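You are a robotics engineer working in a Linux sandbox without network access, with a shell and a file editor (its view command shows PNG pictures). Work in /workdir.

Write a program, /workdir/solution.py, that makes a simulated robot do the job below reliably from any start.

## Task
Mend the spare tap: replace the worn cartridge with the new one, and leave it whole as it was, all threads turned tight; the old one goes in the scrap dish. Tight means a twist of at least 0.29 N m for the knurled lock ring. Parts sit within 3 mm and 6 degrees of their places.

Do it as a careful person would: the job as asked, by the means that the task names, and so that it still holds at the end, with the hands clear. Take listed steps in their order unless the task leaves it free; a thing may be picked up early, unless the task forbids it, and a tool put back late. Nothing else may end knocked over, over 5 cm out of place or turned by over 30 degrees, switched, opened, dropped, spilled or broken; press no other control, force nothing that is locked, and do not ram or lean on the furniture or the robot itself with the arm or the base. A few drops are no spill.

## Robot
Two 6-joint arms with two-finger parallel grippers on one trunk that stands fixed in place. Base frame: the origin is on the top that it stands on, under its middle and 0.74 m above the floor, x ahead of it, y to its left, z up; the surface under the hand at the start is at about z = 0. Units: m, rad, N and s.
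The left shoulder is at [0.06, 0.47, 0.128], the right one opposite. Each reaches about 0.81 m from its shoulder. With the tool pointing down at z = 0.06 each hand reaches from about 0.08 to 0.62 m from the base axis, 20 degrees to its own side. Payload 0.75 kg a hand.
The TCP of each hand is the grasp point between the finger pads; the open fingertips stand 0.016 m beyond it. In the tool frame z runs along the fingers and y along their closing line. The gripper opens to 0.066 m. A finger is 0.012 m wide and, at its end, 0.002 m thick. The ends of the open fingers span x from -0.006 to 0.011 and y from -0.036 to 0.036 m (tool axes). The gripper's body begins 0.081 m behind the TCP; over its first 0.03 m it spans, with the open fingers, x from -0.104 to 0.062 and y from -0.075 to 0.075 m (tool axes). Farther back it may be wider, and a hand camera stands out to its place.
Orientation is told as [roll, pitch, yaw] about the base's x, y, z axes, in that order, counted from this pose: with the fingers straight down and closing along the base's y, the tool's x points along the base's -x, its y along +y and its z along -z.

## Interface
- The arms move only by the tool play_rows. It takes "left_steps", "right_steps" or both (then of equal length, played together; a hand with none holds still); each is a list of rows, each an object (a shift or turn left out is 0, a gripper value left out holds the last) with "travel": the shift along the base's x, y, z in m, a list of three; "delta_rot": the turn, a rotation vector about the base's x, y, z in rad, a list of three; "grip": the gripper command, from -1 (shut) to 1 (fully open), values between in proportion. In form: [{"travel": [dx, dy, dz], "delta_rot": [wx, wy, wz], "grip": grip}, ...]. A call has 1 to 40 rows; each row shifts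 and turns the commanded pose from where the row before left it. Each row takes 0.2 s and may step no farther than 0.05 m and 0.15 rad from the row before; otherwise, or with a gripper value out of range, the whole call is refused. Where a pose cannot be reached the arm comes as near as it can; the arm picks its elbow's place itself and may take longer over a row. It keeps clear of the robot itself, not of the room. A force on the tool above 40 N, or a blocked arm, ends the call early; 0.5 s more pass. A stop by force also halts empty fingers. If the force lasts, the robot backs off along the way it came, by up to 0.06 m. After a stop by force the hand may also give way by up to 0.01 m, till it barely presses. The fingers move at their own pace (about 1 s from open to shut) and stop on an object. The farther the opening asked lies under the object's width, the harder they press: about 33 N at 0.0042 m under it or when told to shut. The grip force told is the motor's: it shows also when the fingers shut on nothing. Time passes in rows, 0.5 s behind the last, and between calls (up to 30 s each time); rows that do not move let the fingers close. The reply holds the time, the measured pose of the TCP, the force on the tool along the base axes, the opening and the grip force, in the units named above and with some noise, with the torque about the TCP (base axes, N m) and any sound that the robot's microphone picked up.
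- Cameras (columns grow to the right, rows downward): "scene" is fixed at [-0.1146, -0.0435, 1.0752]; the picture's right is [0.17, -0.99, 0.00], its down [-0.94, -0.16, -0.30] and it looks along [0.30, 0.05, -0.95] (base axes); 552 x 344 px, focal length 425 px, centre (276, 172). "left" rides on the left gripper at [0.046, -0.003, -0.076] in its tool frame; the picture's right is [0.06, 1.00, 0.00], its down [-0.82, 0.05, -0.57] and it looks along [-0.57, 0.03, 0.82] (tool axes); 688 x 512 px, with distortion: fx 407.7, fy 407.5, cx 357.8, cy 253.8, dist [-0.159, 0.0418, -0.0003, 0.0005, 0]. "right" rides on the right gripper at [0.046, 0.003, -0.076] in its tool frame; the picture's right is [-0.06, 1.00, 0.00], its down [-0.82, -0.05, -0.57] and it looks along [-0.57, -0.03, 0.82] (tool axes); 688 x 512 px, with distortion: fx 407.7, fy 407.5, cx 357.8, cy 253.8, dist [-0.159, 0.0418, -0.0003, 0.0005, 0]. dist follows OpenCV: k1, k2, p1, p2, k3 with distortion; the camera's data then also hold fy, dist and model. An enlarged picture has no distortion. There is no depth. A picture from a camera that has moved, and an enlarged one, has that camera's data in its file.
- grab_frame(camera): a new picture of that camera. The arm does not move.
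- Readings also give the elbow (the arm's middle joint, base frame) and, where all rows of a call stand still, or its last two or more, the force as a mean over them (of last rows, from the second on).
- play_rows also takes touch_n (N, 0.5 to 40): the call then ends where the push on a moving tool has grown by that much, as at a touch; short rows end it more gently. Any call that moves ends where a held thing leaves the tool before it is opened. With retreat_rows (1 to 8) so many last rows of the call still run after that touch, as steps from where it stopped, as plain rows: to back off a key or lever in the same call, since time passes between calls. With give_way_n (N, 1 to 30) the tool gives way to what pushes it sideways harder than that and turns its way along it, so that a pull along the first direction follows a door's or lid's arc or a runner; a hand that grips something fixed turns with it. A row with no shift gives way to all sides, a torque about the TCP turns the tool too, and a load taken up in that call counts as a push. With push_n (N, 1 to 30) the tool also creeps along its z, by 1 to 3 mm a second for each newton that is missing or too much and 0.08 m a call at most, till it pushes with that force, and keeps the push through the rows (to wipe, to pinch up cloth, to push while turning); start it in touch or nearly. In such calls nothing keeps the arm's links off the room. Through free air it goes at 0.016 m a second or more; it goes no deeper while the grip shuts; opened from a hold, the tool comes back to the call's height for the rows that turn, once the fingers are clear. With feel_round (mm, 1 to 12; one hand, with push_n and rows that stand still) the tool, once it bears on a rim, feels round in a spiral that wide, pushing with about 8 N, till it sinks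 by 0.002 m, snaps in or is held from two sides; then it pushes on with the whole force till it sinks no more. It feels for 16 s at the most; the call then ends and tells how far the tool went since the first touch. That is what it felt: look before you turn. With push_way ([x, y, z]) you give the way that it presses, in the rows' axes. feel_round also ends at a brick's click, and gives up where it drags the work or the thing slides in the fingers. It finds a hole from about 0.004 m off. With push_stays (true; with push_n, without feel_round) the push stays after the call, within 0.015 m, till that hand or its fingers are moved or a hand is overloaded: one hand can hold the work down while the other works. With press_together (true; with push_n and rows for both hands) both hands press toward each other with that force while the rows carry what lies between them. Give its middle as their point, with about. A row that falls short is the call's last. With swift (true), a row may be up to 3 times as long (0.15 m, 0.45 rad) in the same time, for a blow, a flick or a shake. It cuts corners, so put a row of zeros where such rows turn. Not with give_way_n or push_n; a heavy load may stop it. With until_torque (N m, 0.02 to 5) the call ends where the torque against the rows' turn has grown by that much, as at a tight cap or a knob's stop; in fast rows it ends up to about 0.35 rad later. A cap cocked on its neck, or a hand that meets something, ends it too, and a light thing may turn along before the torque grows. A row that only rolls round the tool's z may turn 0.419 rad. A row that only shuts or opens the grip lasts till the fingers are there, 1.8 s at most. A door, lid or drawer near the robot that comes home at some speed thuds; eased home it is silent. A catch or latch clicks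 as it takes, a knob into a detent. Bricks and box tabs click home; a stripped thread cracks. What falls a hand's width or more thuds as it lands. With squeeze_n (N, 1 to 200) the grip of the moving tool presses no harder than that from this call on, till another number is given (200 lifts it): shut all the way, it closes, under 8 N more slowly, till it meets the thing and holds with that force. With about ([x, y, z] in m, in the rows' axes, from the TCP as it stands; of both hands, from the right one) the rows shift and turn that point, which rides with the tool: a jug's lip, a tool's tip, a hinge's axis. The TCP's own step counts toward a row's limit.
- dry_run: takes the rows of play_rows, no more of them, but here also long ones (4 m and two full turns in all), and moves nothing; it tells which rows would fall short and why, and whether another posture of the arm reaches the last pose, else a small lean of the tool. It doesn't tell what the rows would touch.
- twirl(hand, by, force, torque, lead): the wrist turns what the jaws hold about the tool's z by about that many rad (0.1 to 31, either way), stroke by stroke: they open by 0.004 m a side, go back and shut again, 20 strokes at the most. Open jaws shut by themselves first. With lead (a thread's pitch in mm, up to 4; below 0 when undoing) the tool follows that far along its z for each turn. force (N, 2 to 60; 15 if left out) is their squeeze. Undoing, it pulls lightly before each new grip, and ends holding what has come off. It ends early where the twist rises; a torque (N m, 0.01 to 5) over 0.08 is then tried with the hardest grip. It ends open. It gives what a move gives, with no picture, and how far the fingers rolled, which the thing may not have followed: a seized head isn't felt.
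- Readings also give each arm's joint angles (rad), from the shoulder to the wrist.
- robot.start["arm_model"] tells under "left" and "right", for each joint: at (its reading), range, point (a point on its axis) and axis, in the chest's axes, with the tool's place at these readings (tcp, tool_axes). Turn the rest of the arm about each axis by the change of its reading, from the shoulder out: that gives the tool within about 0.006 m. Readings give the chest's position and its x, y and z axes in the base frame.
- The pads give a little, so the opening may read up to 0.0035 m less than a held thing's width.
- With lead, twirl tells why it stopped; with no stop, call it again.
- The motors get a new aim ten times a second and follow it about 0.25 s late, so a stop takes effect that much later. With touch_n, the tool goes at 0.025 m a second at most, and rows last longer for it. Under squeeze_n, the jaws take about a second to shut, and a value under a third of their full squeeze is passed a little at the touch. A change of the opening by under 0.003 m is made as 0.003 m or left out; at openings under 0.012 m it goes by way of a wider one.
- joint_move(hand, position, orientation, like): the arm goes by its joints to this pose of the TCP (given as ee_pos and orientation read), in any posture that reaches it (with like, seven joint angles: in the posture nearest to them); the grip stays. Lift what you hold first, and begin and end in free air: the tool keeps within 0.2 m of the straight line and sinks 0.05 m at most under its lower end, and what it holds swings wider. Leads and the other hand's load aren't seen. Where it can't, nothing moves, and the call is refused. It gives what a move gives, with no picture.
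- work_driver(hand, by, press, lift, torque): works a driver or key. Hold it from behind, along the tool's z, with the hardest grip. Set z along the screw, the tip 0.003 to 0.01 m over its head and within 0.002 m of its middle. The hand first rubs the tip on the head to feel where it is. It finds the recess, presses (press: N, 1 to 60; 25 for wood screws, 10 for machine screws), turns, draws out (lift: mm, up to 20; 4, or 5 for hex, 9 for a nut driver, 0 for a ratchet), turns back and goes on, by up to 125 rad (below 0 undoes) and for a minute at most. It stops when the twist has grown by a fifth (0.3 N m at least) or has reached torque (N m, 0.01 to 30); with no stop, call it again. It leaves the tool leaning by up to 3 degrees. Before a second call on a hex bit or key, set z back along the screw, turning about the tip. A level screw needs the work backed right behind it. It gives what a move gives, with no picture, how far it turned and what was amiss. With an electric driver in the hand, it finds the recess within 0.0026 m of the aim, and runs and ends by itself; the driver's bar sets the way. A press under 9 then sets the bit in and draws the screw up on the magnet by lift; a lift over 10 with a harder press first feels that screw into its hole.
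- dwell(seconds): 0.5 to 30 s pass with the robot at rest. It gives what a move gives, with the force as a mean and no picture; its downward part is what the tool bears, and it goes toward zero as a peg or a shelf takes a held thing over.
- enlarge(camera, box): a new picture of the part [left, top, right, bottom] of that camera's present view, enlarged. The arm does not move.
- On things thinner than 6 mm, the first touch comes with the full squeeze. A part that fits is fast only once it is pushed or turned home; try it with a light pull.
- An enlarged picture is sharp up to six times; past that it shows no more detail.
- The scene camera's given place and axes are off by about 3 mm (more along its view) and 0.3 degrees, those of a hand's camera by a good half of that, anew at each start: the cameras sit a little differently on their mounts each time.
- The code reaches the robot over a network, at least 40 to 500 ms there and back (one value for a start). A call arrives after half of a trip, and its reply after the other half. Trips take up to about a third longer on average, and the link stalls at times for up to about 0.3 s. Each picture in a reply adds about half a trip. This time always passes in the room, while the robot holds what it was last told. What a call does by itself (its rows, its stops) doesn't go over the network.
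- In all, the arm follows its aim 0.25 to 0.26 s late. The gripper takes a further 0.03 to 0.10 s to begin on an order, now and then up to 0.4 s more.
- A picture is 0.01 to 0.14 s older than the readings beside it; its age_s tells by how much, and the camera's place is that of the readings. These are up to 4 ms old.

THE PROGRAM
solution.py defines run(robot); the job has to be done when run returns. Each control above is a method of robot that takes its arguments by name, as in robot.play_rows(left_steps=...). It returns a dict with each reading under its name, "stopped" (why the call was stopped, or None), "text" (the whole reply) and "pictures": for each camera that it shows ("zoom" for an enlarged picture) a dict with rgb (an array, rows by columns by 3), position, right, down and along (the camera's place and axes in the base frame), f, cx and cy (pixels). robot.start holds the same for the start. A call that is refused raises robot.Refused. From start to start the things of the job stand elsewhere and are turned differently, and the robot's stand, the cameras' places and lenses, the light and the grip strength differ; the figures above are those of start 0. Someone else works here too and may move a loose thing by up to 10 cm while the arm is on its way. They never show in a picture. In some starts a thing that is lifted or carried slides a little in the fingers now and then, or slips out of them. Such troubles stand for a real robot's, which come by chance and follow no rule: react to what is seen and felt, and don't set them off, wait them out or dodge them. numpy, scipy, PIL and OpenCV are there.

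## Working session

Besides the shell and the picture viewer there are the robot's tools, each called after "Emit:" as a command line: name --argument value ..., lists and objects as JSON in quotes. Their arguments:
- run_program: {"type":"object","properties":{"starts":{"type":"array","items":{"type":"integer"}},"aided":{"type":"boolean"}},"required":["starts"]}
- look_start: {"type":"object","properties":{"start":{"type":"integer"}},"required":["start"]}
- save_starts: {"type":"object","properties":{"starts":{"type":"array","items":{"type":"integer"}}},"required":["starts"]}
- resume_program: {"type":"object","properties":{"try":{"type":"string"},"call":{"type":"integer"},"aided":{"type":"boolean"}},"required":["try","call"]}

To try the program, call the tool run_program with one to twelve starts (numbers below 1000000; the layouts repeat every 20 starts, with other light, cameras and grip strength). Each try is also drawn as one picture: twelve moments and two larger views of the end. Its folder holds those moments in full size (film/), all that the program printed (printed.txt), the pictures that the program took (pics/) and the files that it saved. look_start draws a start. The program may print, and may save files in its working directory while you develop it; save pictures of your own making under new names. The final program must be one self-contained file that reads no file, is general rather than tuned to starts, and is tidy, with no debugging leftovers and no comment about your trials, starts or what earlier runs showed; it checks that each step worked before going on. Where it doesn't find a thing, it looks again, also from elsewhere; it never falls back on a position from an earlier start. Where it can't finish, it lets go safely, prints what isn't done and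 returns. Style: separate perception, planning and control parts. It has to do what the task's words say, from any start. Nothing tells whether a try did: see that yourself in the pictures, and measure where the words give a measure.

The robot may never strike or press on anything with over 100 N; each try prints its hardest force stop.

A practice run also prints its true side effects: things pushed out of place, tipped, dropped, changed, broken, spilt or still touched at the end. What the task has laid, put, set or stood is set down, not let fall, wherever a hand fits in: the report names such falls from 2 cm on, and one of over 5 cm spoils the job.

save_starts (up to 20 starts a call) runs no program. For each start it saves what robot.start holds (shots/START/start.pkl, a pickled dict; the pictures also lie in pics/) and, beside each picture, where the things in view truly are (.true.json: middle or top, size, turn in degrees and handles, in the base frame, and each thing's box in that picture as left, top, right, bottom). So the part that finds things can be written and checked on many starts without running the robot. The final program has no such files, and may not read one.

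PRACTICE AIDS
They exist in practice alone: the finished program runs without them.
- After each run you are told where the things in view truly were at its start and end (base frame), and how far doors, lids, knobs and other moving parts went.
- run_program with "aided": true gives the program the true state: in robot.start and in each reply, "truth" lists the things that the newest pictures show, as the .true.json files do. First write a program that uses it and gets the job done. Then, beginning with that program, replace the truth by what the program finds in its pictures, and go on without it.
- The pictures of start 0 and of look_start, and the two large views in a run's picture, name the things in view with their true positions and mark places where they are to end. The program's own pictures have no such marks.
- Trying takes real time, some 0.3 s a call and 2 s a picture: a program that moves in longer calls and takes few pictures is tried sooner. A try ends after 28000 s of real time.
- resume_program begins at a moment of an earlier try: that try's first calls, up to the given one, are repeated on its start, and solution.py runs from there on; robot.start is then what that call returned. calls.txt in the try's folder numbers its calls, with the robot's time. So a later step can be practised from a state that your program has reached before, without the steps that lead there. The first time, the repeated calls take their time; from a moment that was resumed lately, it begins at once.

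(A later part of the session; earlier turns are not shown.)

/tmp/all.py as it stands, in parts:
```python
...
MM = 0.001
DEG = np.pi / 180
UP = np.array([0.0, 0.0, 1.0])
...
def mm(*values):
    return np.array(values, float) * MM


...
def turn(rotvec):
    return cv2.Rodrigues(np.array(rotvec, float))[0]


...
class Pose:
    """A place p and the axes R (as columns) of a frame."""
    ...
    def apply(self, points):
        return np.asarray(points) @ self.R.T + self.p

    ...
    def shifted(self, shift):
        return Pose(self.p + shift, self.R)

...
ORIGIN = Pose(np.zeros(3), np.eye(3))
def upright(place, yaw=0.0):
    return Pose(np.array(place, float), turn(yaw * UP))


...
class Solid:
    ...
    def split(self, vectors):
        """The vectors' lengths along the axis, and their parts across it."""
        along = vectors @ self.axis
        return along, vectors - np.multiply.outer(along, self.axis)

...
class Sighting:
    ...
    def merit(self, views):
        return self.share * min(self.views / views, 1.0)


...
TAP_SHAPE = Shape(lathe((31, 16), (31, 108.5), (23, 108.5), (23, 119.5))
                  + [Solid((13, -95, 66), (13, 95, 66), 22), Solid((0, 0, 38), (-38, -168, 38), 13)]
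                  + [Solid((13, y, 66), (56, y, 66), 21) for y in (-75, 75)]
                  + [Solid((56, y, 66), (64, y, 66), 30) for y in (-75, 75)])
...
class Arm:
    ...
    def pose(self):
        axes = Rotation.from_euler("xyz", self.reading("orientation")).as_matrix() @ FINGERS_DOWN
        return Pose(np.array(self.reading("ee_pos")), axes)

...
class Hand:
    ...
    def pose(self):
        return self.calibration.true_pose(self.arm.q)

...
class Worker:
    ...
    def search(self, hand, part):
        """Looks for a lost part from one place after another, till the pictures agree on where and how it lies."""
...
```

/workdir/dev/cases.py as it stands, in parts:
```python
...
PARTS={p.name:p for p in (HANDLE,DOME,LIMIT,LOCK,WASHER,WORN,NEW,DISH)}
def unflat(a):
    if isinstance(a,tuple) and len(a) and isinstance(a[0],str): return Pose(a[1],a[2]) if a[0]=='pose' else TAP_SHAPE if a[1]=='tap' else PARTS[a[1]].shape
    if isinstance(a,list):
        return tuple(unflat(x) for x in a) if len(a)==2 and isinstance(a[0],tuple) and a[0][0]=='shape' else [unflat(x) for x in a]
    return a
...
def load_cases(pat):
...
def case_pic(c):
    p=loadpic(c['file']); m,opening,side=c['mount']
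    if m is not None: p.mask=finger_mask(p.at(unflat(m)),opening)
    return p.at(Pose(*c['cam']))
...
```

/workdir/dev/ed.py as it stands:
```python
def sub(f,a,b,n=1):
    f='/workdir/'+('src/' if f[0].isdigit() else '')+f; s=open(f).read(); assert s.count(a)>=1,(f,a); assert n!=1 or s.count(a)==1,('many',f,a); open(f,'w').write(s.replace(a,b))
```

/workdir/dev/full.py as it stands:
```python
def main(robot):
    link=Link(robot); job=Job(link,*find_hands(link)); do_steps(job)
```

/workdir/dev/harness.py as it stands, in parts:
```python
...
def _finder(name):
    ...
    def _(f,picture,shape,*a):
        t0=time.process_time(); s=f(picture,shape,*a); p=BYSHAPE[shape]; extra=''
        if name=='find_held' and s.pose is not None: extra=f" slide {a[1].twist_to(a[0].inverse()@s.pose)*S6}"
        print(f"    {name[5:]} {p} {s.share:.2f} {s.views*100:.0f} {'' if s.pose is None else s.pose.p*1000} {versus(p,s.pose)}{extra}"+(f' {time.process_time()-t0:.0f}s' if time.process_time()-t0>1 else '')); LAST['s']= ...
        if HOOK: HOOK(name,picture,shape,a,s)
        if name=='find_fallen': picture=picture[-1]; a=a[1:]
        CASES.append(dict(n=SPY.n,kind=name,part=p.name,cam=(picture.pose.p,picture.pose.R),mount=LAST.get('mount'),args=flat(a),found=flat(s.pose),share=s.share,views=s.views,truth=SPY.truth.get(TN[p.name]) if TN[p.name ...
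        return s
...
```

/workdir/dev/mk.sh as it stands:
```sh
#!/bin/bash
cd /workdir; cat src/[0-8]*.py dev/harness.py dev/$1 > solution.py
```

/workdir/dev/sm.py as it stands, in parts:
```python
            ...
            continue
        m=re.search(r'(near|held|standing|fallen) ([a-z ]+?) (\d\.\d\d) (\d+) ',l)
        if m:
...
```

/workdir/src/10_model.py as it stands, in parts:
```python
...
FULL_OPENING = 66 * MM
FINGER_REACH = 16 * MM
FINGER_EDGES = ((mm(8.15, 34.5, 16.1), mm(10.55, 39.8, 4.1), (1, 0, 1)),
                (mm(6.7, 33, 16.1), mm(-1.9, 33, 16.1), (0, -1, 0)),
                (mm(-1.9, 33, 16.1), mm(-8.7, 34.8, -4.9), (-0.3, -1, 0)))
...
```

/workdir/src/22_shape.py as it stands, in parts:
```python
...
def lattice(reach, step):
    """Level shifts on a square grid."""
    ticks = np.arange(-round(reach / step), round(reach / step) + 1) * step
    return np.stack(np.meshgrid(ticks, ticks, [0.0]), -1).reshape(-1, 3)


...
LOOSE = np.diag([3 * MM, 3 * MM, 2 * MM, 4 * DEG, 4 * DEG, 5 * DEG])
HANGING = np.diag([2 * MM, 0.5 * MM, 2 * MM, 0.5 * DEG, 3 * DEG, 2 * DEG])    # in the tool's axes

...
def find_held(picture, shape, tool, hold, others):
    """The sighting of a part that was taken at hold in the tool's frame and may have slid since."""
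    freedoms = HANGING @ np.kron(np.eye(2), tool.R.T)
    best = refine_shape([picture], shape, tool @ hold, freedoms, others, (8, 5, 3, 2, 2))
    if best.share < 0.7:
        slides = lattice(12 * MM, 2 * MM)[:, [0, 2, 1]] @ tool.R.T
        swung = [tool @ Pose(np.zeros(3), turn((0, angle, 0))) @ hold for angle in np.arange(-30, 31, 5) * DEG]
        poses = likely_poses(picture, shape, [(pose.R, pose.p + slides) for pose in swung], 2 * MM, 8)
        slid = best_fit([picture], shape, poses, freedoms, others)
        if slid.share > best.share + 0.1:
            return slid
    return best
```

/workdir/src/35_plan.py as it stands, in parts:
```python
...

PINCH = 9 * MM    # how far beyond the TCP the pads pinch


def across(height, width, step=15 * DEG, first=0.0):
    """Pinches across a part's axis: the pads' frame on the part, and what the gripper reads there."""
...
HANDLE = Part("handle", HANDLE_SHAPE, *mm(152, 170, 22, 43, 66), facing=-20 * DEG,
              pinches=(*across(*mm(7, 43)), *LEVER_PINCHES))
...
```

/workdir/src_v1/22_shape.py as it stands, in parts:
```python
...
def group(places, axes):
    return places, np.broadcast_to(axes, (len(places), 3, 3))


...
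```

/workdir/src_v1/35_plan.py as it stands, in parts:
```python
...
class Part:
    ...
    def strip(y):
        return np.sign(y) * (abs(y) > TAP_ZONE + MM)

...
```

View /workdir/pics/z1.png

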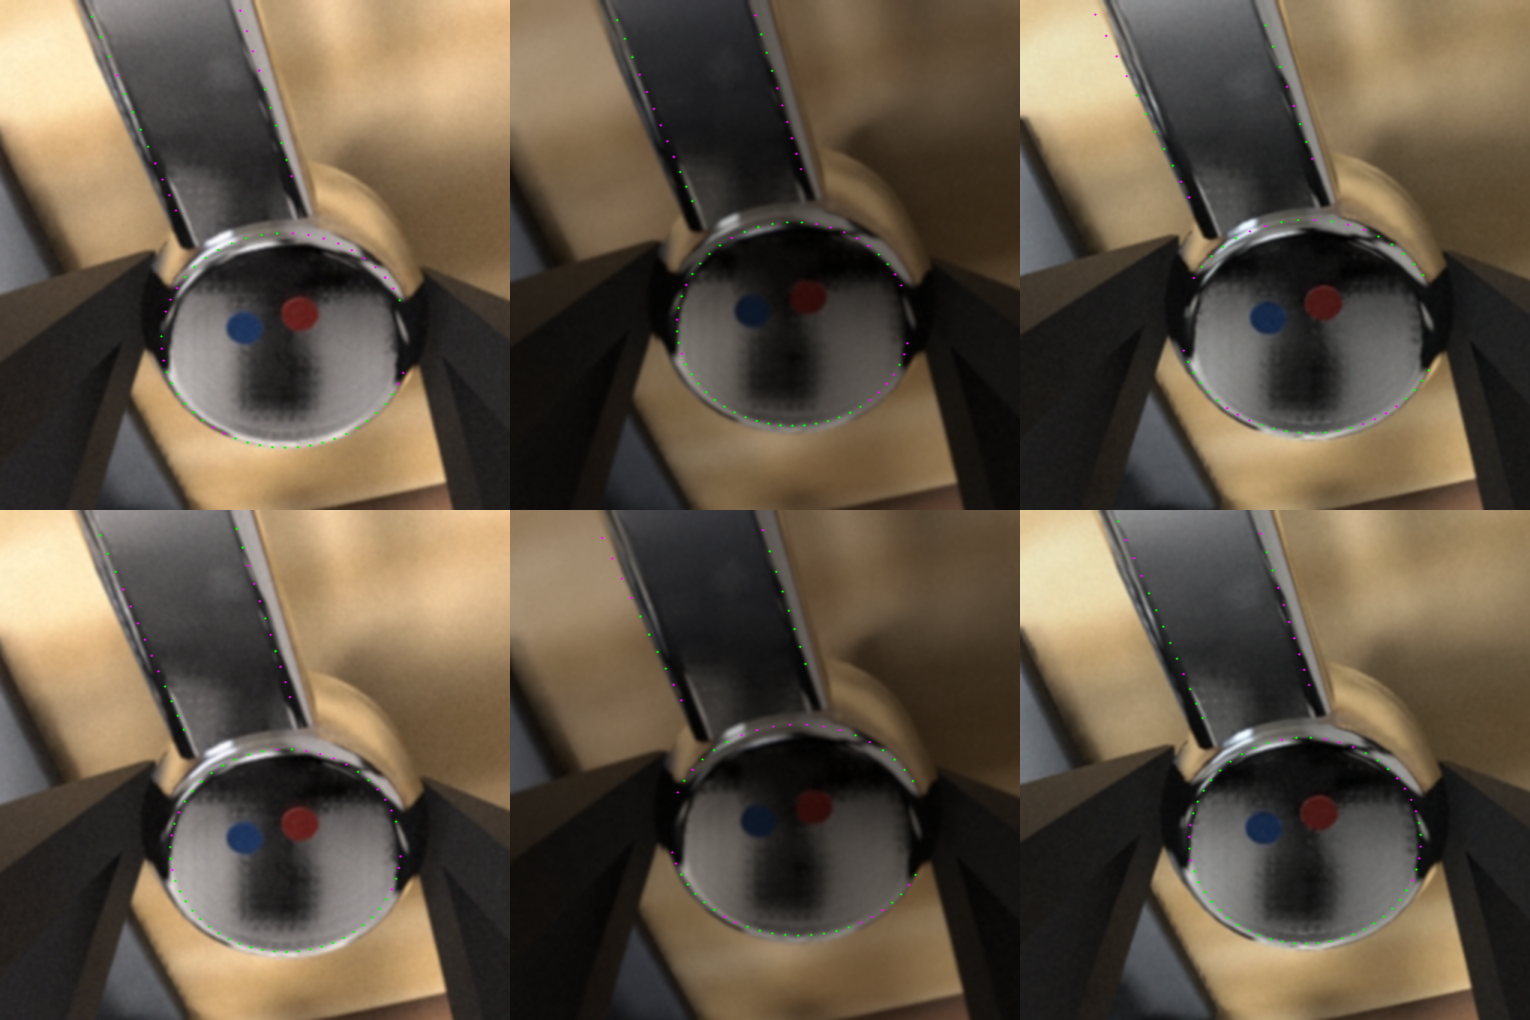

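```bash
cd /workdir; python3 - <<'EOF'
import glob,re
for f in sorted(glob.glob('runs/03*/notes.txt')+glob.glob('runs/02[5-9]*/notes.txt')):
    for l in open(f):
        m=re.search(r'held (.*?) (\d\.\d\d) .*err \[(.*?)\].*slide \[(.*?)\]',l)
        if m:
            e=[float(x) for x in m.group(3).split()]; s=[float(x) for x in m.group(4).split()]
            if max(map(abs,s[:3]))>2.5 or max(map(abs,s[3:]))>3 or max(map(abs,e))>3: print(f[5:17],m.group(1)[:8],m.group(2),'err',e,'slide',s,l[l.find('truetilt'):][:12].strip())
EOF
```

```text
029_start0/n new cart 0.85 err [-0.2, 1.8, -3.3] slide [-0.3, 0.1, 3.5, -0.0, 1.6, -0.5] 
031_start2/n handle 0.69 err [-2.9, 0.7, 2.0] slide [3.5, 0.1, -1.6, 0.0, 3.7, -0.0] 
031_start2/n handle 0.74 err [-1.8, 0.1, 3.7] slide [0.3, -0.0, -0.4, -0.0, 0.1, -0.2] truetilt 4 s
031_start4/n handle 0.57 err [0.9, 0.9, -2.9] slide [-0.9, 0.3, 2.6, -0.2, 2.1, 1.4] 
031_start5/n handle 0.72 err [-2.8, 0.8, 1.9] slide [3.5, 0.2, -1.7, 0.3, 3.7, -0.2] 
031_start7/n handle 0.72 err [-2.1, 1.7, 2.6] slide [3.4, 0.2, -3.6, -0.0, 4.3, -0.2] 
032_start11/ handle 0.73 err [3.4, -1.4, 1.1] slide [-1.8, 0.3, 1.6, 0.0, -5.7, 1.0] truetilt 3 s
032_start11/ new cart 0.77 err [0.4, 1.7, -3.2] slide [-0.2, -0.2, 1.0, -0.1, 0.8, -0.3] 
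032_start11/ new cart 0.79 err [0.3, 0.9, -3.3] slide [-0.5, -0.7, 4.3, 0.1, 1.8, -0.3] 
032_start13/ handle 0.66 err [-2.0, 0.4, 2.4] slide [3.3, -0.0, -2.0, 0.3, 4.5, -0.2] 
032_start15/ new cart 0.77 err [-0.4, 0.8, -2.7] slide [0.5, -0.2, 2.9, 0.2, 1.7, -0.4] 
032_start16/ handle 0.71 err [-1.9, 1.2, 1.6] slide [3.7, 0.1, -1.9, 0.1, 4.0, 0.1] 
032_start17/ handle 0.70 err [-1.8, -0.3, 1.8] slide [2.5, 0.1, -1.0, 0.3, 3.2, -0.4] 
032_start19/ handle 0.68 err [-1.7, 0.3, 1.4] slide [2.7, 0.2, -1.8, 0.1, 3.4, -0.0] 
032_start19/ new cart 0.80 err [-1.5, 3.0, -5.4] slide [0.2, 0.2, 1.5, 0.1, 1.4, -0.8] 
032_start9/n handle 0.72 err [-1.3, 0.3, 1.1] slide [2.6, 0.2, -1.0, 0.3, 2.9, 0.2] 
032_start9/n new cart 0.74 err [-0.1, 0.5, -3.6] slide [-0.5, 0.2, 2.4, -0.0, 1.9, 0.2] 
032_start9/n new cart 0.73 err [-0.6, 1.4, -2.3] slide [-2.4, 0.0, 4.9, 0.1, 1.6, 0.4] 
032_start9/n new cart 0.76 err [-0.3, 2.1, -4.0] slide [-0.1, -0.0, 0.6, -0.0, 0.1, 0.0] 
032_start9/n new cart 0.80 err [-0.5, 1.7, -3.4] slide [-1.4, -0.2, 5.3, 0.1, 1.3, -0.4] 
035_start11/ lock rin 0.89 err [-0.2, 0.2, 0.0] slide [-0.3, 0.2, 5.5, 0.0, -0.3, -0.0] 
035_start13/ handle 0.78 err [-1.0, 0.4, 1.9] slide [2.6, 0.4, -2.0, -0.3, 1.9, -0.3] 
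035_start13/ handle 0.70 err [-0.7, 0.7, 3.9] slide [1.0, 0.1, -1.6, 0.2, 1.0, 1.4] 
035_start17/ handle 0.69 err [-2.1, 0.8, 1.8] slide [3.4, 0.0, -1.2, 0.3, 4.1, -0.2] 
035_start42/ handle 0.56 err [3.8, -1.7, -6.1] slide [-3.3, 0.5, 6.0, 0.4, -1.4, 0.4] 
035_start43/ handle 0.64 err [-1.2, 0.1, 1.0] slide [2.5, -0.0, -0.8, 0.7, 3.2, -0.3] 
035_start44/ worn car 0.61 err [-0.4, 1.9, 2.5] slide [-3.8, -0.1, 1.7, -0.2, -4.0, 1.2] truetilt 3 s
035_start44/ lock rin 0.88 err [-0.6, -0.8, 0.6] slide [0.2, 0.2, 3.5, -0.0, 4.2, 0.0] truetilt 4 s
035_start44/ cover do 0.89 err [-0.2, 0.4, 0.4] slide [0.5, 0.1, 6.6, 0.2, 2.4, 0.0] truetilt 3 s
035_start45/ handle 0.72 err [-2.3, 0.2, 2.0] slide [3.9, 0.1, -1.8, 0.2, 4.4, -0.4] 
```

```bash
cd /workdir; python3 - <<'EOF'
exec(open('/workdir/dev/ed.py').read())
sub('22_shape.py','''    freedoms = HANGING @ np.kron(np.eye(2), tool.R.T)
''','''    pads = tool @ upright(PINCH * UP)
    freedoms = HANGING @ np.kron(np.eye(2), tool.R.T)
    freedoms[:, :3] += np.cross(freedoms[:, 3:], (tool @ hold).p - pads.p)
''')
sub('22_shape.py','''        slides = lattice(12 * MM, 2 * MM)[:, [0, 2, 1]] @ tool.R.T
        swung = [tool @ Pose(np.zeros(3), turn((0, angle, 0))) @ hold for angle in np.arange(-30, 31, 5) * DEG]
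''','''        slides = mm(*itertools.product((-1, 0, 1), [0], range(-3, 13))) @ tool.R.T
        swung = [pads @ Pose(np.zeros(3), turn((0, angle, 0))) @ hold.shifted(-PINCH * UP)
                 for angle in np.arange(-30, 31, 3) * DEG]
''')
sub('35_plan.py','''PINCH = 9 * MM    # how far beyond the TCP the pads pinch


''','')
sub('10_model.py','''FINGER_REACH = 16 * MM
''','''FINGER_REACH = 16 * MM
PINCH = 9 * MM    # how far beyond the TCP the pads pinch
''')
EOF
cat > dev/c5.py <<'EOF'
exec(open('/workdir/dev/cases.py').read())
import collections
cs=[]
for pat in sys.argv[1].split(','):
  for c in load_cases(pat):
    if c['kind']=='find_held' and c['truth'] and c['share']>0.45: cs.append(c)
res=collections.defaultdict(list)
for c in cs:
    p=case_pic(c); a=unflat(c['args']); part=PARTS[c['part']]
    if len(a)!=3: continue
    a[-1]=[(TAP_SHAPE,ORIGIN)]+[o for o in a[-1] if o[0] is not TAP_SHAPE]
    mid=np.array([-0.033,0,0.0158]) if part is HANDLE else part.shape.middle
    t=np.array(c['truth']['centre'])-c['origin']
    def rec(k,pose,share): res[c['part'],k].append(np.r_[(pose.apply(mid)-t)*1000,np.degrees(pose.tilt)-c['truth']['tilt'],share])
    rec('none',a[0]@a[1],0); rec('old',unflat(c['found']),c['share'])
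    for sx,sp in ((1,3),(0.3,3),(0.1,3),(0.1,1),(0.1,0.5)):
        HANGING[0,0]=sx*MM; HANGING[4,4]=sp*DEG; s=find_held(p,part.shape,*a); rec(f'{sx} {sp}',s.pose,s.share)
for k,v in sorted(res.items()): v=np.array(v); print(f'{k[0][:10]:10} {k[1]:8}',len(v),'rms',np.sqrt((v**2).mean(0))[:4],'max',abs(v).max(0)[:4],'share',v[:,4].mean().round(2),v[:,4].min().round(2))
EOF
OMP_NUM_THREADS=1 python3 dev/c5.py 035,034,033,038
```

```text
cover dome 0.1 0.5  27 rms [0.42 0.56 0.66 0.36] max [0.99 1.71 1.3  0.9 ] share 0.84 0.0
cover dome 0.1 1    27 rms [0.42 0.54 0.64 0.46] max [0.99 1.54 1.3  1.27] share 0.84 0.0
cover dome 0.1 3    27 rms [0.42 0.53 0.64 0.51] max [0.99 1.43 1.29 1.7 ] share 0.84 0.0
cover dome 0.3 3    27 rms [0.41 0.46 0.51 0.49] max [0.98 1.5  1.02 1.52] share 0.85 0.0
cover dome 1 3      27 rms [0.42 0.44 0.47 0.59] max [0.98 1.3  0.81 1.94] share 0.85 0.0
cover dome none     27 rms [0.49 0.6  1.43 0.61] max [1.   1.7  6.97 2.87] share 0.0 0.0
cover dome old      27 rms [0.42 0.39 0.44 0.48] max [0.97 0.95 0.81 1.06] share 0.89 0.78
handle     0.1 0.5  27 rms [1.06 0.81 1.18 0.91] max [2.09 1.57 3.55 2.64] share 0.62 0.0
handle     0.1 1    27 rms [1.15 0.76 1.31 1.22] max [2.21 1.47 3.52 3.32] share 0.62 0.0
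handle     0.1 3    27 rms [1.28 0.69 1.51 2.01] max [2.23 1.43 3.39 5.22] share 0.62 0.0
handle     0.3 3    27 rms [1.21 0.79 1.61 1.64] max [2.83 1.45 3.57 3.33] share 0.63 0.0
handle     1 3      27 rms [1.02 0.71 1.73 1.71] max [2.09 1.64 4.37 2.94] share 0.64 0.0
handle     none     27 rms [1.04 1.03 0.95 0.36] max [2.08 1.87 3.1  0.95] share 0.0 0.0
handle     old      27 rms [1.19 0.71 2.47 1.98] max [3.57 1.9  6.64 4.39] share 0.67 0.55
heat limit 0.1 0.5  27 rms [0.42 0.82 1.06 0.69] max [0.79 1.67 1.78 2.78] share 0.72 0.0
heat limit 0.1 1    27 rms [0.41 0.82 1.13 0.87] max [0.79 1.67 1.97 2.43] share 0.74 0.0
heat limit 0.1 3    27 rms [0.41 0.83 1.22 1.23] max [0.78 1.67 2.2  2.01] share 0.74 0.0
heat limit 0.3 3    27 rms [0.41 0.78 1.27 1.25] max [0.78 1.67 2.22 1.85] share 0.76 0.0
heat limit 1 3      27 rms [0.41 0.77 1.32 1.28] max [0.79 1.67 2.25 1.97] share 0.77 0.0
heat limit none     27 rms [0.47 0.85 1.1  0.35] max [0.92 1.67 4.19 0.88] share 0.0 0.0
heat limit old      27 rms [0.4  0.76 1.33 1.29] max [0.79 1.58 2.23 1.96] share 0.8 0.69
lock ring  0.1 0.5  27 rms [0.53 0.96 0.8  0.58] max [1.12 1.93 1.96 1.7 ] share 0.81 0.0
lock ring  0.1 1    27 rms [0.53 0.96 0.79 0.61] max [1.12 1.93 1.94 1.86] share 0.81 0.0
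lock ring  0.1 3    27 rms [0.52 0.96 0.78 0.7 ] max [1.12 1.94 1.94 1.95] share 0.8 0.0
lock ring  0.3 3    27 rms [0.52 1.   0.53 0.41] max [1.13 1.9  1.22 0.73] share 0.82 0.0
lock ring  1 3      27 rms [0.52 0.98 0.51 0.39] max [1.14 1.89 1.22 0.75] share 0.83 0.0
lock ring  none     27 rms [0.56 1.17 1.52 1.02] max [1.26 1.97 5.52 3.85] share 0.0 0.0
lock ring  old      27 rms [0.52 0.99 0.45 0.35] max [1.14 1.88 1.02 0.74] share 0.87 0.77
new cartri 0.1 0.5  13 rms [0.43 0.9  0.75 0.37] max [0.9  1.56 1.52 0.57] share 0.73 0.66
new cartri 0.1 1    13 rms [0.43 0.9  0.75 0.38] max [0.9  1.56 1.5  0.59] share 0.73 0.66
new cartri 0.1 3    13 rms [0.43 0.9  0.75 0.38] max [0.9  1.56 1.5  0.6 ] share 0.73 0.66
new cartri 0.3 3    13 rms [0.43 0.98 0.68 0.38] max [0.91 1.63 1.28 0.62] share 0.74 0.67
new cartri 1 3      13 rms [0.42 1.32 1.27 0.58] max [0.92 1.75 2.14 1.09] share 0.72 0.63
new cartri none     13 rms [0.5  0.98 0.64 0.35] max [1.09 1.62 1.11 0.8 ] share 0.0 0.0
new cartri old      13 rms [0.42 1.53 1.89 0.82] max [0.93 2.08 2.83 1.78] share 0.76 0.66
thrust rin 0.1 0.5  26 rms [0.34 0.59 1.12 0.5 ] max [0.7  1.21 1.82 1.37] share 0.8 0.65
thrust rin 0.1 1    26 rms [0.35 0.59 1.23 0.94] max [0.7  1.22 2.04 1.91] share 0.81 0.62
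thrust rin 0.1 3    26 rms [0.35 0.6  1.34 1.34] max [0.73 1.28 2.24 2.62] share 0.81 0.65
thrust rin 0.3 3    26 rms [0.37 0.58 1.35 1.36] max [0.84 1.18 2.3  2.4 ] share 0.82 0.68
thrust rin 1 3      26 rms [0.37 0.58 1.39 1.41] max [0.86 1.18 2.33 2.44] share 0.82 0.69
thrust rin none     26 rms [0.4  0.64 0.56 0.28] max [1.   1.22 1.07 0.79] share 0.0 0.0
thrust rin old      26 rms [0.37 0.59 1.39 1.4 ] max [0.85 1.18 2.32 2.43] share 0.82 0.69
worn cartr 0.1 0.5  14 rms [0.39 0.3  1.58 0.46] max [0.83 0.67 4.03 0.82] share 0.69 0.57
worn cartr 0.1 1    14 rms [0.39 0.29 1.27 0.45] max [0.83 0.67 2.07 0.86] share 0.68 0.54
worn cartr 0.1 3    14 rms [0.39 0.29 1.27 0.45] max [0.83 0.67 2.08 0.87] share 0.68 0.54
worn cartr 0.3 3    14 rms [0.39 0.28 1.15 0.43] max [0.82 0.56 2.02 0.73] share 0.69 0.56
worn cartr 1 3      14 rms [0.39 0.39 1.07 0.52] max [0.81 0.64 2.37 1.25] share 0.68 0.59
worn cartr none     14 rms [0.63 0.58 1.28 0.84] max [1.59 1.64 4.03 2.62] share 0.0 0.0
worn cartr old      14 rms [0.37 0.44 1.06 0.62] max [0.76 0.9  2.24 1.53] share 0.69 0.59
```

```bash
cd /workdir; python3 - <<'EOF'
exec(open('/workdir/dev/ed.py').read())
sub('22_shape.py',"np.diag([2 * MM, 0.5 * MM, 2 * MM, 0.5 * DEG, 3 * DEG, 2 * DEG])    # in the tool's axes","np.diag([0.3 * MM, 0.5 * MM, 2 * MM, 0.5 * DEG, 2 * DEG, 2 * DEG])    # in the tool's axes, about the pads")
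sub('dev/c5.py',"((1,3),(0.3,3),(0.1,3),(0.1,1),(0.1,0.5))","((0.3,2),)")
sub('dev/c5.py',"s.pose,s.share)\n","s.pose,s.share)\n    if s.share<0.5: print(c['run'],c['n'],c['part'],s.share,c['file'])\n")
EOF
OMP_NUM_THREADS=1 python3 dev/c5.py 035,034,033,038 | grep -v "none\|old"
```

```text
033_start8 114 handle 0.0 /workdir/runs/033_start8/pics/185_zoom.png
033_start8 132 cover dome 0.0 /workdir/runs/033_start8/pics/196_left.png
033_start8 150 heat limit ring 0.0 /workdir/runs/033_start8/pics/206_zoom.png
033_start8 168 lock ring 0.0 /workdir/runs/033_start8/pics/217_left.png
cover dome 0.3 2    27 rms [0.41 0.47 0.47 0.5 ] max [0.98 1.53 0.86 1.45] share 0.85 0.0
handle     0.3 2    27 rms [1.23 0.8  1.67 1.73] max [2.82 1.5  3.63 3.52] share 0.63 0.0
heat limit 0.3 2    27 rms [0.41 0.78 1.24 1.13] max [0.79 1.67 2.15 1.7 ] share 0.76 0.0
lock ring  0.3 2    27 rms [0.52 1.   0.53 0.41] max [1.13 1.91 1.24 0.74] share 0.82 0.0
new cartri 0.3 2    13 rms [0.43 0.98 0.68 0.38] max [0.91 1.62 1.28 0.63] share 0.73 0.67
thrust rin 0.3 2    26 rms [0.37 0.58 1.32 1.28] max [0.83 1.2  2.26 2.3 ] share 0.82 0.67
worn cartr 0.3 2    14 rms [0.39 0.28 1.15 0.43] max [0.82 0.57 1.99 0.73] share 0.69 0.57
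```

```bash
cd /workdir; dev/mk.sh full.py
```

```text
(no output)
```

Emit:
run_program --starts '[1,11,40,44]' --aided true

```text
start 1: the program ran to its end; ended at 434 s after 166 calls; force stops 0; side effects: none; picture: runs/039_start1/film.png
truly, at the start (base frame, m): new cartridge middle [0.268, -0.155, 0.047], turned -60.0 degrees; cover dome middle [0.223, 0.03, 0.129], turned -90.0 degrees; tap handle middle [0.19, 0.03, 0.168], turned -90.0 degrees; scrap dish inside top [0.255, -0.251, 0.013], turned 4.0 degrees; tap stand middle [0.231, 0.003, 0.065], turned -90.0 degrees; scrap dish middle [0.255, -0.251, 0.022], turned 4.0 degrees; tap leaflet middle [0.439, -0.063, 0.133], turned -91.0 degrees; tap parts board middle [0.208, 0.03, 0.01], turned -90.0 degrees; yellow t-shirt middle [0.369, -0.507, 0.037], its own corners (two of the hem, then the upper outer ends) [[0.373, -0.586, 0.006], [0.365, -0.514, 0.006], [0.467, -0.458, 0.006], [0.292, -0.562, 0.006]], the middle of its top edge [0.392, -0.423, 0.01], 21% lying open; washing basket middle [0.378, -0.51, 0.04], turned 0.0 degrees; filter leaflet middle [0.667, 0.03, 0.133], turned -90.0 degrees
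truly, at the end (base frame, m): new cartridge middle [0.215, -0.187, 0.027], turned -59.0 degrees; thrust ring middle [0.268, 0.313, 0.021], turned -90.0 degrees; heat limit ring middle [0.269, 0.244, 0.023], turned -90.0 degrees; knurled lock ring middle [0.142, 0.254, 0.02], turned -131.0 degrees; cover dome middle [0.144, 0.333, 0.029], turned -90.0 degrees; tap handle middle [0.194, 0.232, 0.025], turned -179.0 degrees; worn cartridge middle [0.257, -0.25, 0.051], turned -90.0 degrees; scrap dish inside top [0.255, -0.251, 0.013], turned 4.0 degrees; scrap dish middle [0.255, -0.251, 0.022], turned 4.0 degrees; tap stand middle [0.231, 0.003, 0.065], turned -90.0 degrees; tap leaflet middle [0.439, -0.063, 0.133], turned -91.0 degrees; tap parts board middle [0.208, 0.03, 0.01], turned -90.0 degrees; yellow t-shirt middle [0.369, -0.507, 0.037], its own corners (two of the hem, then the upper outer ends) [[0.373, -0.586, 0.006], [0.365, -0.514, 0.006], [0.467, -0.458, 0.006], [0.292, -0.562, 0.006]], the middle of its top edge [0.392, -0.423, 0.01], 21% lying open; washing basket middle [0.378, -0.51, 0.04], turned 0.0 degrees

start 11: the program ran to its end; ended at 726 s after 302 calls; force stops 0; side effects: none; picture: runs/039_start11/film.png
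truly, at the start (base frame, m): new cartridge middle [0.218, -0.205, 0.047], turned -60.0 degrees; cover dome middle [0.173, -0.02, 0.129], turned -90.0 degrees; tap handle middle [0.14, -0.02, 0.168], turned -90.0 degrees; scrap dish inside top [0.118, -0.295, 0.013], turned -90.0 degrees; yellow t-shirt middle [0.319, -0.557, 0.037], its own corners (two of the hem, then the upper outer ends) [[0.323, -0.636, 0.006], [0.315, -0.564, 0.006], [0.417, -0.508, 0.006], [0.242, -0.612, 0.006]], the middle of its top edge [0.342, -0.473, 0.01], 21% lying open; washing basket middle [0.328, -0.56, 0.04], turned 0.0 degrees; scrap dish middle [0.118, -0.295, 0.022], turned -90.0 degrees; trap leaflet middle [0.617, 0.412, 0.133], turned -90.0 degrees; tap leaflet middle [0.391, -0.049, 0.133], turned -85.0 degrees
truly, at the end (base frame, m): cover dome middle [0.173, -0.02, 0.129], turned -89.0 degrees; tap handle middle [0.139, -0.019, 0.168], turned -91.0 degrees; worn cartridge middle [0.118, -0.295, 0.051], turned -90.0 degrees; scrap dish inside top [0.118, -0.295, 0.013], turned -90.0 degrees; scrap dish middle [0.118, -0.295, 0.022], turned -90.0 degrees; yellow t-shirt middle [0.319, -0.557, 0.037], its own corners (two of the hem, then the upper outer ends) [[0.323, -0.636, 0.006], [0.315, -0.564, 0.006], [0.417, -0.508, 0.006], [0.242, -0.612, 0.006]], the middle of its top edge [0.342, -0.473, 0.01], 21% lying open; washing basket middle [0.328, -0.56, 0.04], turned 0.0 degrees; tap stand middle [0.18, -0.047, 0.065], turned -90.0 degrees; tap leaflet middle [0.391, -0.049, 0.133], turned -85.0 degrees; tap parts board middle [0.158, -0.02, 0.01], turned -90.0 degrees; trap leaflet middle [0.617, 0.412, 0.133], turned -90.0 degrees

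start 40: the program ran to its end; ended at 817 s after 341 calls; force stops 0; side effects: none; picture: runs/039_start40/film.png
truly, at the start (base frame, m): new cartridge middle [0.268, -0.155, 0.047], turned -60.0 degrees; cover dome middle [0.223, 0.03, 0.129], turned -90.0 degrees; tap handle middle [0.19, 0.03, 0.168], turned -90.0 degrees; scrap dish inside top [0.168, -0.245, 0.013], turned -90.0 degrees; tap stand middle [0.231, 0.003, 0.065], turned -90.0 degrees; tap leaflet middle [0.444, 0.047, 0.133], turned -87.0 degrees; tap parts board middle [0.208, 0.03, 0.01], turned -90.0 degrees; scrap dish middle [0.168, -0.245, 0.022], turned -90.0 degrees; yellow t-shirt middle [0.369, -0.507, 0.037], its own corners (two of the hem, then the upper outer ends) [[0.373, -0.586, 0.006], [0.365, -0.514, 0.006], [0.467, -0.458, 0.006], [0.292, -0.562, 0.006]], the middle of its top edge [0.392, -0.423, 0.01], 21% lying open; filter leaflet middle [0.667, 0.03, 0.133], turned -90.0 degrees; washing basket middle [0.378, -0.51, 0.04], turned 0.0 degrees
truly, at the end (base frame, m): cover dome middle [0.223, 0.031, 0.129], turned -89.0 degrees; tap handle middle [0.189, 0.032, 0.168], turned -92.0 degrees; worn cartridge middle [0.169, -0.24, 0.051], turned -90.0 degrees; scrap dish inside top [0.168, -0.245, 0.013], turned -90.0 degrees; scrap dish middle [0.168, -0.245, 0.022], turned -90.0 degrees; yellow t-shirt middle [0.369, -0.507, 0.037], its own corners (two of the hem, then the upper outer ends) [[0.373, -0.586, 0.006], [0.365, -0.514, 0.006], [0.467, -0.458, 0.006], [0.292, -0.562, 0.006]], the middle of its top edge [0.392, -0.423, 0.01], 21% lying open; washing basket middle [0.378, -0.51, 0.04], turned 0.0 degrees; tap stand middle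 [0.23, 0.003, 0.065], turned -90.0 degrees; tap parts board middle [0.208, 0.03, 0.01], turned -90.0 degrees; tap leaflet middle [0.444, 0.047, 0.133], turned -87.0 degrees

start 44: the program ran to its end; ended at 768 s after 295 calls; force stops 0; side effects: none; picture: runs/039_start44/film.png
truly, at the start (base frame, m): new cartridge middle [0.268, -0.155, 0.047], turned -60.0 degrees; cover dome middle [0.223, 0.03, 0.129], turned -90.0 degrees; tap handle middle [0.19, 0.03, 0.168], turned -90.0 degrees; scrap dish inside top [0.168, -0.245, 0.013], turned -90.0 degrees; scrap dish middle [0.168, -0.245, 0.022], turned -90.0 degrees; tap leaflet middle [0.435, -0.03, 0.133], turned -93.0 degrees; tap stand middle [0.231, 0.003, 0.065], turned -90.0 degrees; tap parts board middle [0.208, 0.03, 0.01], turned -90.0 degrees; yellow t-shirt middle [0.369, -0.507, 0.037], its own corners (two of the hem, then the upper outer ends) [[0.373, -0.586, 0.006], [0.365, -0.514, 0.006], [0.467, -0.458, 0.006], [0.292, -0.562, 0.006]], the middle of its top edge [0.392, -0.423, 0.01], 21% lying open; washing basket middle [0.378, -0.51, 0.04], turned 0.0 degrees; trap leaflet middle [0.667, 0.462, 0.133], turned -90.0 degrees
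truly, at the end (base frame, m): cover dome middle [0.223, 0.03, 0.129], turned -90.0 degrees; tap handle middle [0.19, 0.031, 0.168], turned -93.0 degrees; worn cartridge middle [0.168, -0.244, 0.051], turned 90.0 degrees; scrap dish inside top [0.168, -0.245, 0.013], turned -90.0 degrees; scrap dish middle [0.168, -0.245, 0.022], turned -90.0 degrees; yellow t-shirt middle [0.369, -0.507, 0.037], its own corners (two of the hem, then the upper outer ends) [[0.373, -0.586, 0.006], [0.365, -0.514, 0.006], [0.467, -0.458, 0.006], [0.292, -0.562, 0.006]], the middle of its top edge [0.392, -0.423, 0.01], 21% lying open; washing basket middle [0.378, -0.51, 0.04], turned 0.0 degrees; tap leaflet middle [0.435, -0.03, 0.133], turned -93.0 degrees; tap stand middle [0.231, 0.003, 0.065], turned -90.0 degrees; tap parts board middle [0.208, 0.03, 0.01], turned -90.0 degrees; trap leaflet middle [0.667, 0.462, 0.133], turned -90.0 degrees
```

```bash
cd /workdir; python3 - <<'EOF'
exec(open('/workdir/dev/ed.py').read())
# mark the sightings made by watch, so that the summary can leave them out
sub('dev/harness.py',"""print(f"    {name[5:]} {p}""","""import sys as _s; w=_s._getframe(2).f_code.co_name=='watch'
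        if not(w and s.merit(0.8)<0.4): print(f"    {'W' if w else ''}{name[5:]} {p}""")
sub('dev/sm.py',"m=re.search(r'(near|held|standing|fallen) ","if l.startswith('    Wnear'): continue\n        if l.startswith('    Wstanding'): print(l[:190]); continue\n        m=re.search(r'(near|held|standing|fallen) ")
EOF
python3 dev/sm.py 039 | grep -v "near .* 0.00 \|standing .* 0.[0-4]. "
```

```text
##### 039_start1
== 2 take off the handle (call 11, t 22)
  ! 19 stopped in row 7 (left hand): the held thing left the tool; the commanded pose is now the measured one
  ~ 19 thud
Trying again: the left hand was stopped on its way.
    fallen handle 0.76 100 [  4.7   7.5 185.9] err [ 229.2 -183.5  185.7] 58.4 6s
    fallen handle 0.53 179 [-18.  105.8  45.7] err [206.5 -85.2  45.5] -59.3 10s
  look 29 l at [-187  211   74] NOFIT 19 1.00 inn [0. 0. 0.] st [-0.1 -0.8  0. ]
    near handle 0.60 92 [-221.4  192.8    0.5] err [3.1 1.8 0.3] 2.8
  ODDplacing 36 [-28 171  37] yaw -120 pitch -25 roll 0 tilt 19 0.3s
    held handle 0.55 84 [-28.5 170.1  63.2] err [-0.6 -2.9  9. ] 2.2 truetilt 16 slide [ 0.2 -0.5  1.4 -0.3  4.9  0.8]
  ODDplacing 38 [-27 172  39] yaw -120 pitch -20 roll 0 tilt 19 0.3s
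== 3 take off the cover dome (call 46, t 132)
  ODDplacing 52 [-80 297  51] yaw -90 pitch -10 roll 0 tilt 10 3.0s
    held cover dome 0.83 75 [-80.6 301.   63.9] err [-0.6  3.  -0.1] (yaw -0) truetilt 9 slide [-0.3  0.1 -1.4  0.1 -0.2 -0. ]
  ODDplacing 54 [-80 297  50] yaw -90 pitch -10 roll 0 tilt 10 2.9s
== 4 take off the heat limit ring (call 61, t 171)
== 5 take off the lock ring (call 75, t 204)
  ODDplacing 106 [-80 225  30] yaw 180 pitch 0 roll 0 tilt 1 0.4s
  look 109 l at [-80 226  76] NOFIT 0 0.00 inn [0. 0. 0.] st [-0.2 -0.2  0.1]
  ODDplacing 109 [-80 225  30] yaw 150 pitch -0 roll 0 tilt 1 0.3s
  look 111 l at [-80 225  79] NOFIT 20 1.00 inn [0. 0. 0.] st [-0.2 -0.2  0.1]
  ODDplacing 111 [-81 225  30] yaw 0 pitch -0 roll 0 tilt 1 0.3s
    near handle 0.45 28 [-30.3 170.7   9.3] err [-1.9  1.7  0.1] -6.5
  ODDplacing 113 [-81 225  30] yaw 0 pitch -0 roll 0 tilt 1 0.3s
== 6 take off the thrust ring (call 120, t 322)
== 8 fit the new cartridge (call 150, t 394)
  ! 156 stopped in row 12 (right hand): the held thing left the tool; the commanded pose is now the measured one
Trying again: the right hand was stopped on its way.
    fallen new cartridge 0.88 105 [  23.9 -197.8   26.9] err [31.9 19.2 37.4] -0.9 truetilt 90 2s
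    fallen new cartridge 0.88 105 [  23.9 -197.8   26.9] err [31.9 19.2 37.4] -0.9 truetilt 90 2s
    fallen new cartridge 0.82 138 [  23.9 -197.7   26.9] err [31.9 19.3 37.4] -0.8 truetilt 90 4s
    near new cartridge 0.62 97 [  24.1 -198.2   27. ] err [32.1 18.8 37.5] -1.2 truetilt 90
Traceback (most recent call last):
run>main>do_steps>do>fit>transfer><run_path>.Failure: the new cartridge lies where the fingers cannot get at it


##### 039_start11
== 3 take off the cover dome (call 27, t 60)
    near handle 0.84 16 [ -7.  168.7   8.8] err [ 8.   3.3 -0.4] 1.0
== 4 take off the heat limit ring (call 43, t 97)
    standing handle 0.55 51 [-22.4 123.7  10.7] err [ -7.4 -41.7   1.5] -169.8 1s
== 5 take off the lock ring (call 59, t 133)
== 6 take off the thrust ring (call 96, t 229)
== 7 put the worn cartridge in the scrap dish (call 112, t 269)
== 8 fit the new cartridge (call 127, t 305)
== 9 put back the thrust ring (call 144, t 345)
    lower False calls 155-164 miss [ 0.2 -0.5  4.2 -0.5 -0.1  0.1] F [-3.  6. -3.]
== 10 put back the lock ring (call 167, t 404)
== 11 put back the heat limit ring (call 234, t 563)
    standing handle 0.53 51 [-22.4 123.3  10.8] err [ -7.4 -42.1   1.6] -170.6 1s
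== DONE (call 302, t 726)

##### 039_start40
== 3 take off the cover dome (call 25, t 54)
    near handle 0.70 20 [ -7.5 164.5   8.8] err [ 8.5 -0.5 -0.4] -2.3
== 4 take off the heat limit ring (call 39, t 86)
== 5 take off the lock ring (call 54, t 119)
== 6 take off the thrust ring (call 91, t 208)
    held thrust ring 0.81 82 [ 45.6 286.1  53.7] err [0.6 1.1 1.2] (yaw -0) truetilt 3 slide [0.6 0.2 3.  0.  3.7 0. ]
== 7 put the worn cartridge in the scrap dish (call 107, t 247)
    near scrap dish 1.00 50 [ -55.3 -272.     8.2] err [-0.3  3.  -1.3] -0.0
    near scrap dish 1.00 50 [ -55.3 -272.     8.2] err [-0.3  3.  -1.3] -0.0
== 8 fit the new cartridge (call 123, t 284)
    near worn cartridge 0.13 20 [ -55.2 -267.4   13.3] err [-1.2  2.6 -0.2] 4.9
  ! 129 stopped in row 15 (right hand): the held thing left the tool; the commanded pose is now the measured one
Trying again: the right hand was stopped on its way.
    fallen new cartridge 0.75 101 [  25.  -198.1   26.8] err [37.   4.9 37.3] -10.9 truetilt 90 1s
    fallen new cartridge 0.75 101 [  25.  -198.1   26.8] err [37.   4.9 37.3] -10.9 truetilt 90 2s
    fallen new cartridge 0.75 148 [  25.  -197.8   26.6] err [37.   5.2 37.1] -0.5 truetilt 90 3s
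    near new cartridge 0.74 62 [  25.1 -197.9   26.9] err [37.1  5.1 37.4] 0.6 truetilt 90
    near new cartridge 0.74 62 [  25.1 -198.    27. ] err [37.1  5.  37.5] 0.4 truetilt 90
  ODDpick 140 r new cartridge w33 cost 225 [   9 -201   36] yaw 8 pitch 0 roll -7
  ODDplacing 143 [  28 -154   34] yaw 90 pitch 0 roll -0 tilt 90 1.5s
    held new cartridge 0.50 64 [  28.4 -139.4  117.3] err [ 0.4 37.6 35.8] -11.6 truetilt 87 slide [ 1.1 -0.1 -4.8 90.   1.  -1.4]
  ODDplacing 145 [  28 -153   31] yaw 90 pitch 0 roll 0 tilt 88 1.5s
    fallen new cartridge 0.25 89 [  33.4 -130.1    9.4] err [ 3.4 44.9 19.9] 87.5 truetilt 90 1s
    fallen new cartridge 0.70 117 [  30.  -137.    26.8] err [ 0.  38.  37.3] 0.3 truetilt 90 3s
    fallen new cartridge 0.68 200 [  30.  -136.9   26.7] err [ 0.  38.1 37.2] -22.9 truetilt 90 4s
    near new cartridge 0.70 101 [  30.  -137.6   26.6] err [-0.  37.4 37.1] -23.1 truetilt 90
  ODDpick 158 r new cartridge w33 cost 50 [  31 -160   33] yaw -90 pitch -42 roll 4
  ODDplacing 162 [  28 -157   30] yaw 90 pitch 50 roll -0 tilt 0 0.7s
  look 165 r at [  28 -157  118] NOFIT 71 0.96 inn [0. 0. 0.] st [ 0.1  0.2 -0. ]
    held new cartridge 0.60 78 [  28.3 -149.2   97.9] err [0.3 0.8 1.4] 48.2 truetilt 2 slide [-1.4 -0.1 -0.5  0.  -0.5 -0.6]
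  ODDplacing 165 [  28 -157   30] yaw 90 pitch 50 roll -0 tilt 0 0.6s
== 9 put back the thrust ring (call 187, t 468)
== 10 put back the lock ring (call 206, t 509)
    held lock ring 0.85 83 [  0.3   1.6 172.7] err [-0.7 -0.4  0.2] (yaw -120) truetilt 5 slide [ 1.2  0.2  2.4 -0.   4.5 -0. ]
== 11 put back the heat limit ring (call 276, t 669)
    standing handle 0.58 53 [-22.5 123.6  10.7] err [ -6.5 -41.4   1.5] -171.3 1s
== DONE (call 341, t 817)

##### 039_start44
== 3 take off the cover dome (call 26, t 60)
    near handle 0.77 22 [ -7.9 168.3   8.7] err [ 8.1  2.8 -0.5] 1.3
== 4 take off the heat limit ring (call 41, t 98)
    standing handle 0.50 46 [-16.  120.9   8.3] err [  0.  -44.7  -0.9] -173.0
== 5 take off the lock ring (call 55, t 132)
    near handle 0.84 121 [-15.8 163.    8.4] err [ 0.2 -2.6 -0.8] -0.8
== 6 take off the thrust ring (call 92, t 231)
== 7 put the worn cartridge in the scrap dish (call 106, t 270)
Trying again: the worn cartridge is not in the fingers.
    near new cartridge 0.48 15 [  50.6 -187.7    8.4] err [ 5.6 -2.7 -1.1] -72.1
    standing new cartridge 0.54 15 [  50.  -188.1    9.1] err [ 5.  -3.1 -0.4] 56.6
    held worn cartridge 0.58 59 [ -55.1 -275.6   87.2] err [-0.1  0.4  1.7] -0.2 slide [-0.  -0.2  3.8 -0.2 -0.1 -0. ]
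== 9 put back the thrust ring (call 150, t 397)
== 10 put back the lock ring (call 166, t 437)
    near handle 0.87 121 [-15.7 162.7   8.5] err [ 0.3 -2.9 -0.7] -0.8
== 11 put back the heat limit ring (call 230, t 603)
== DONE (call 295, t 768)
```

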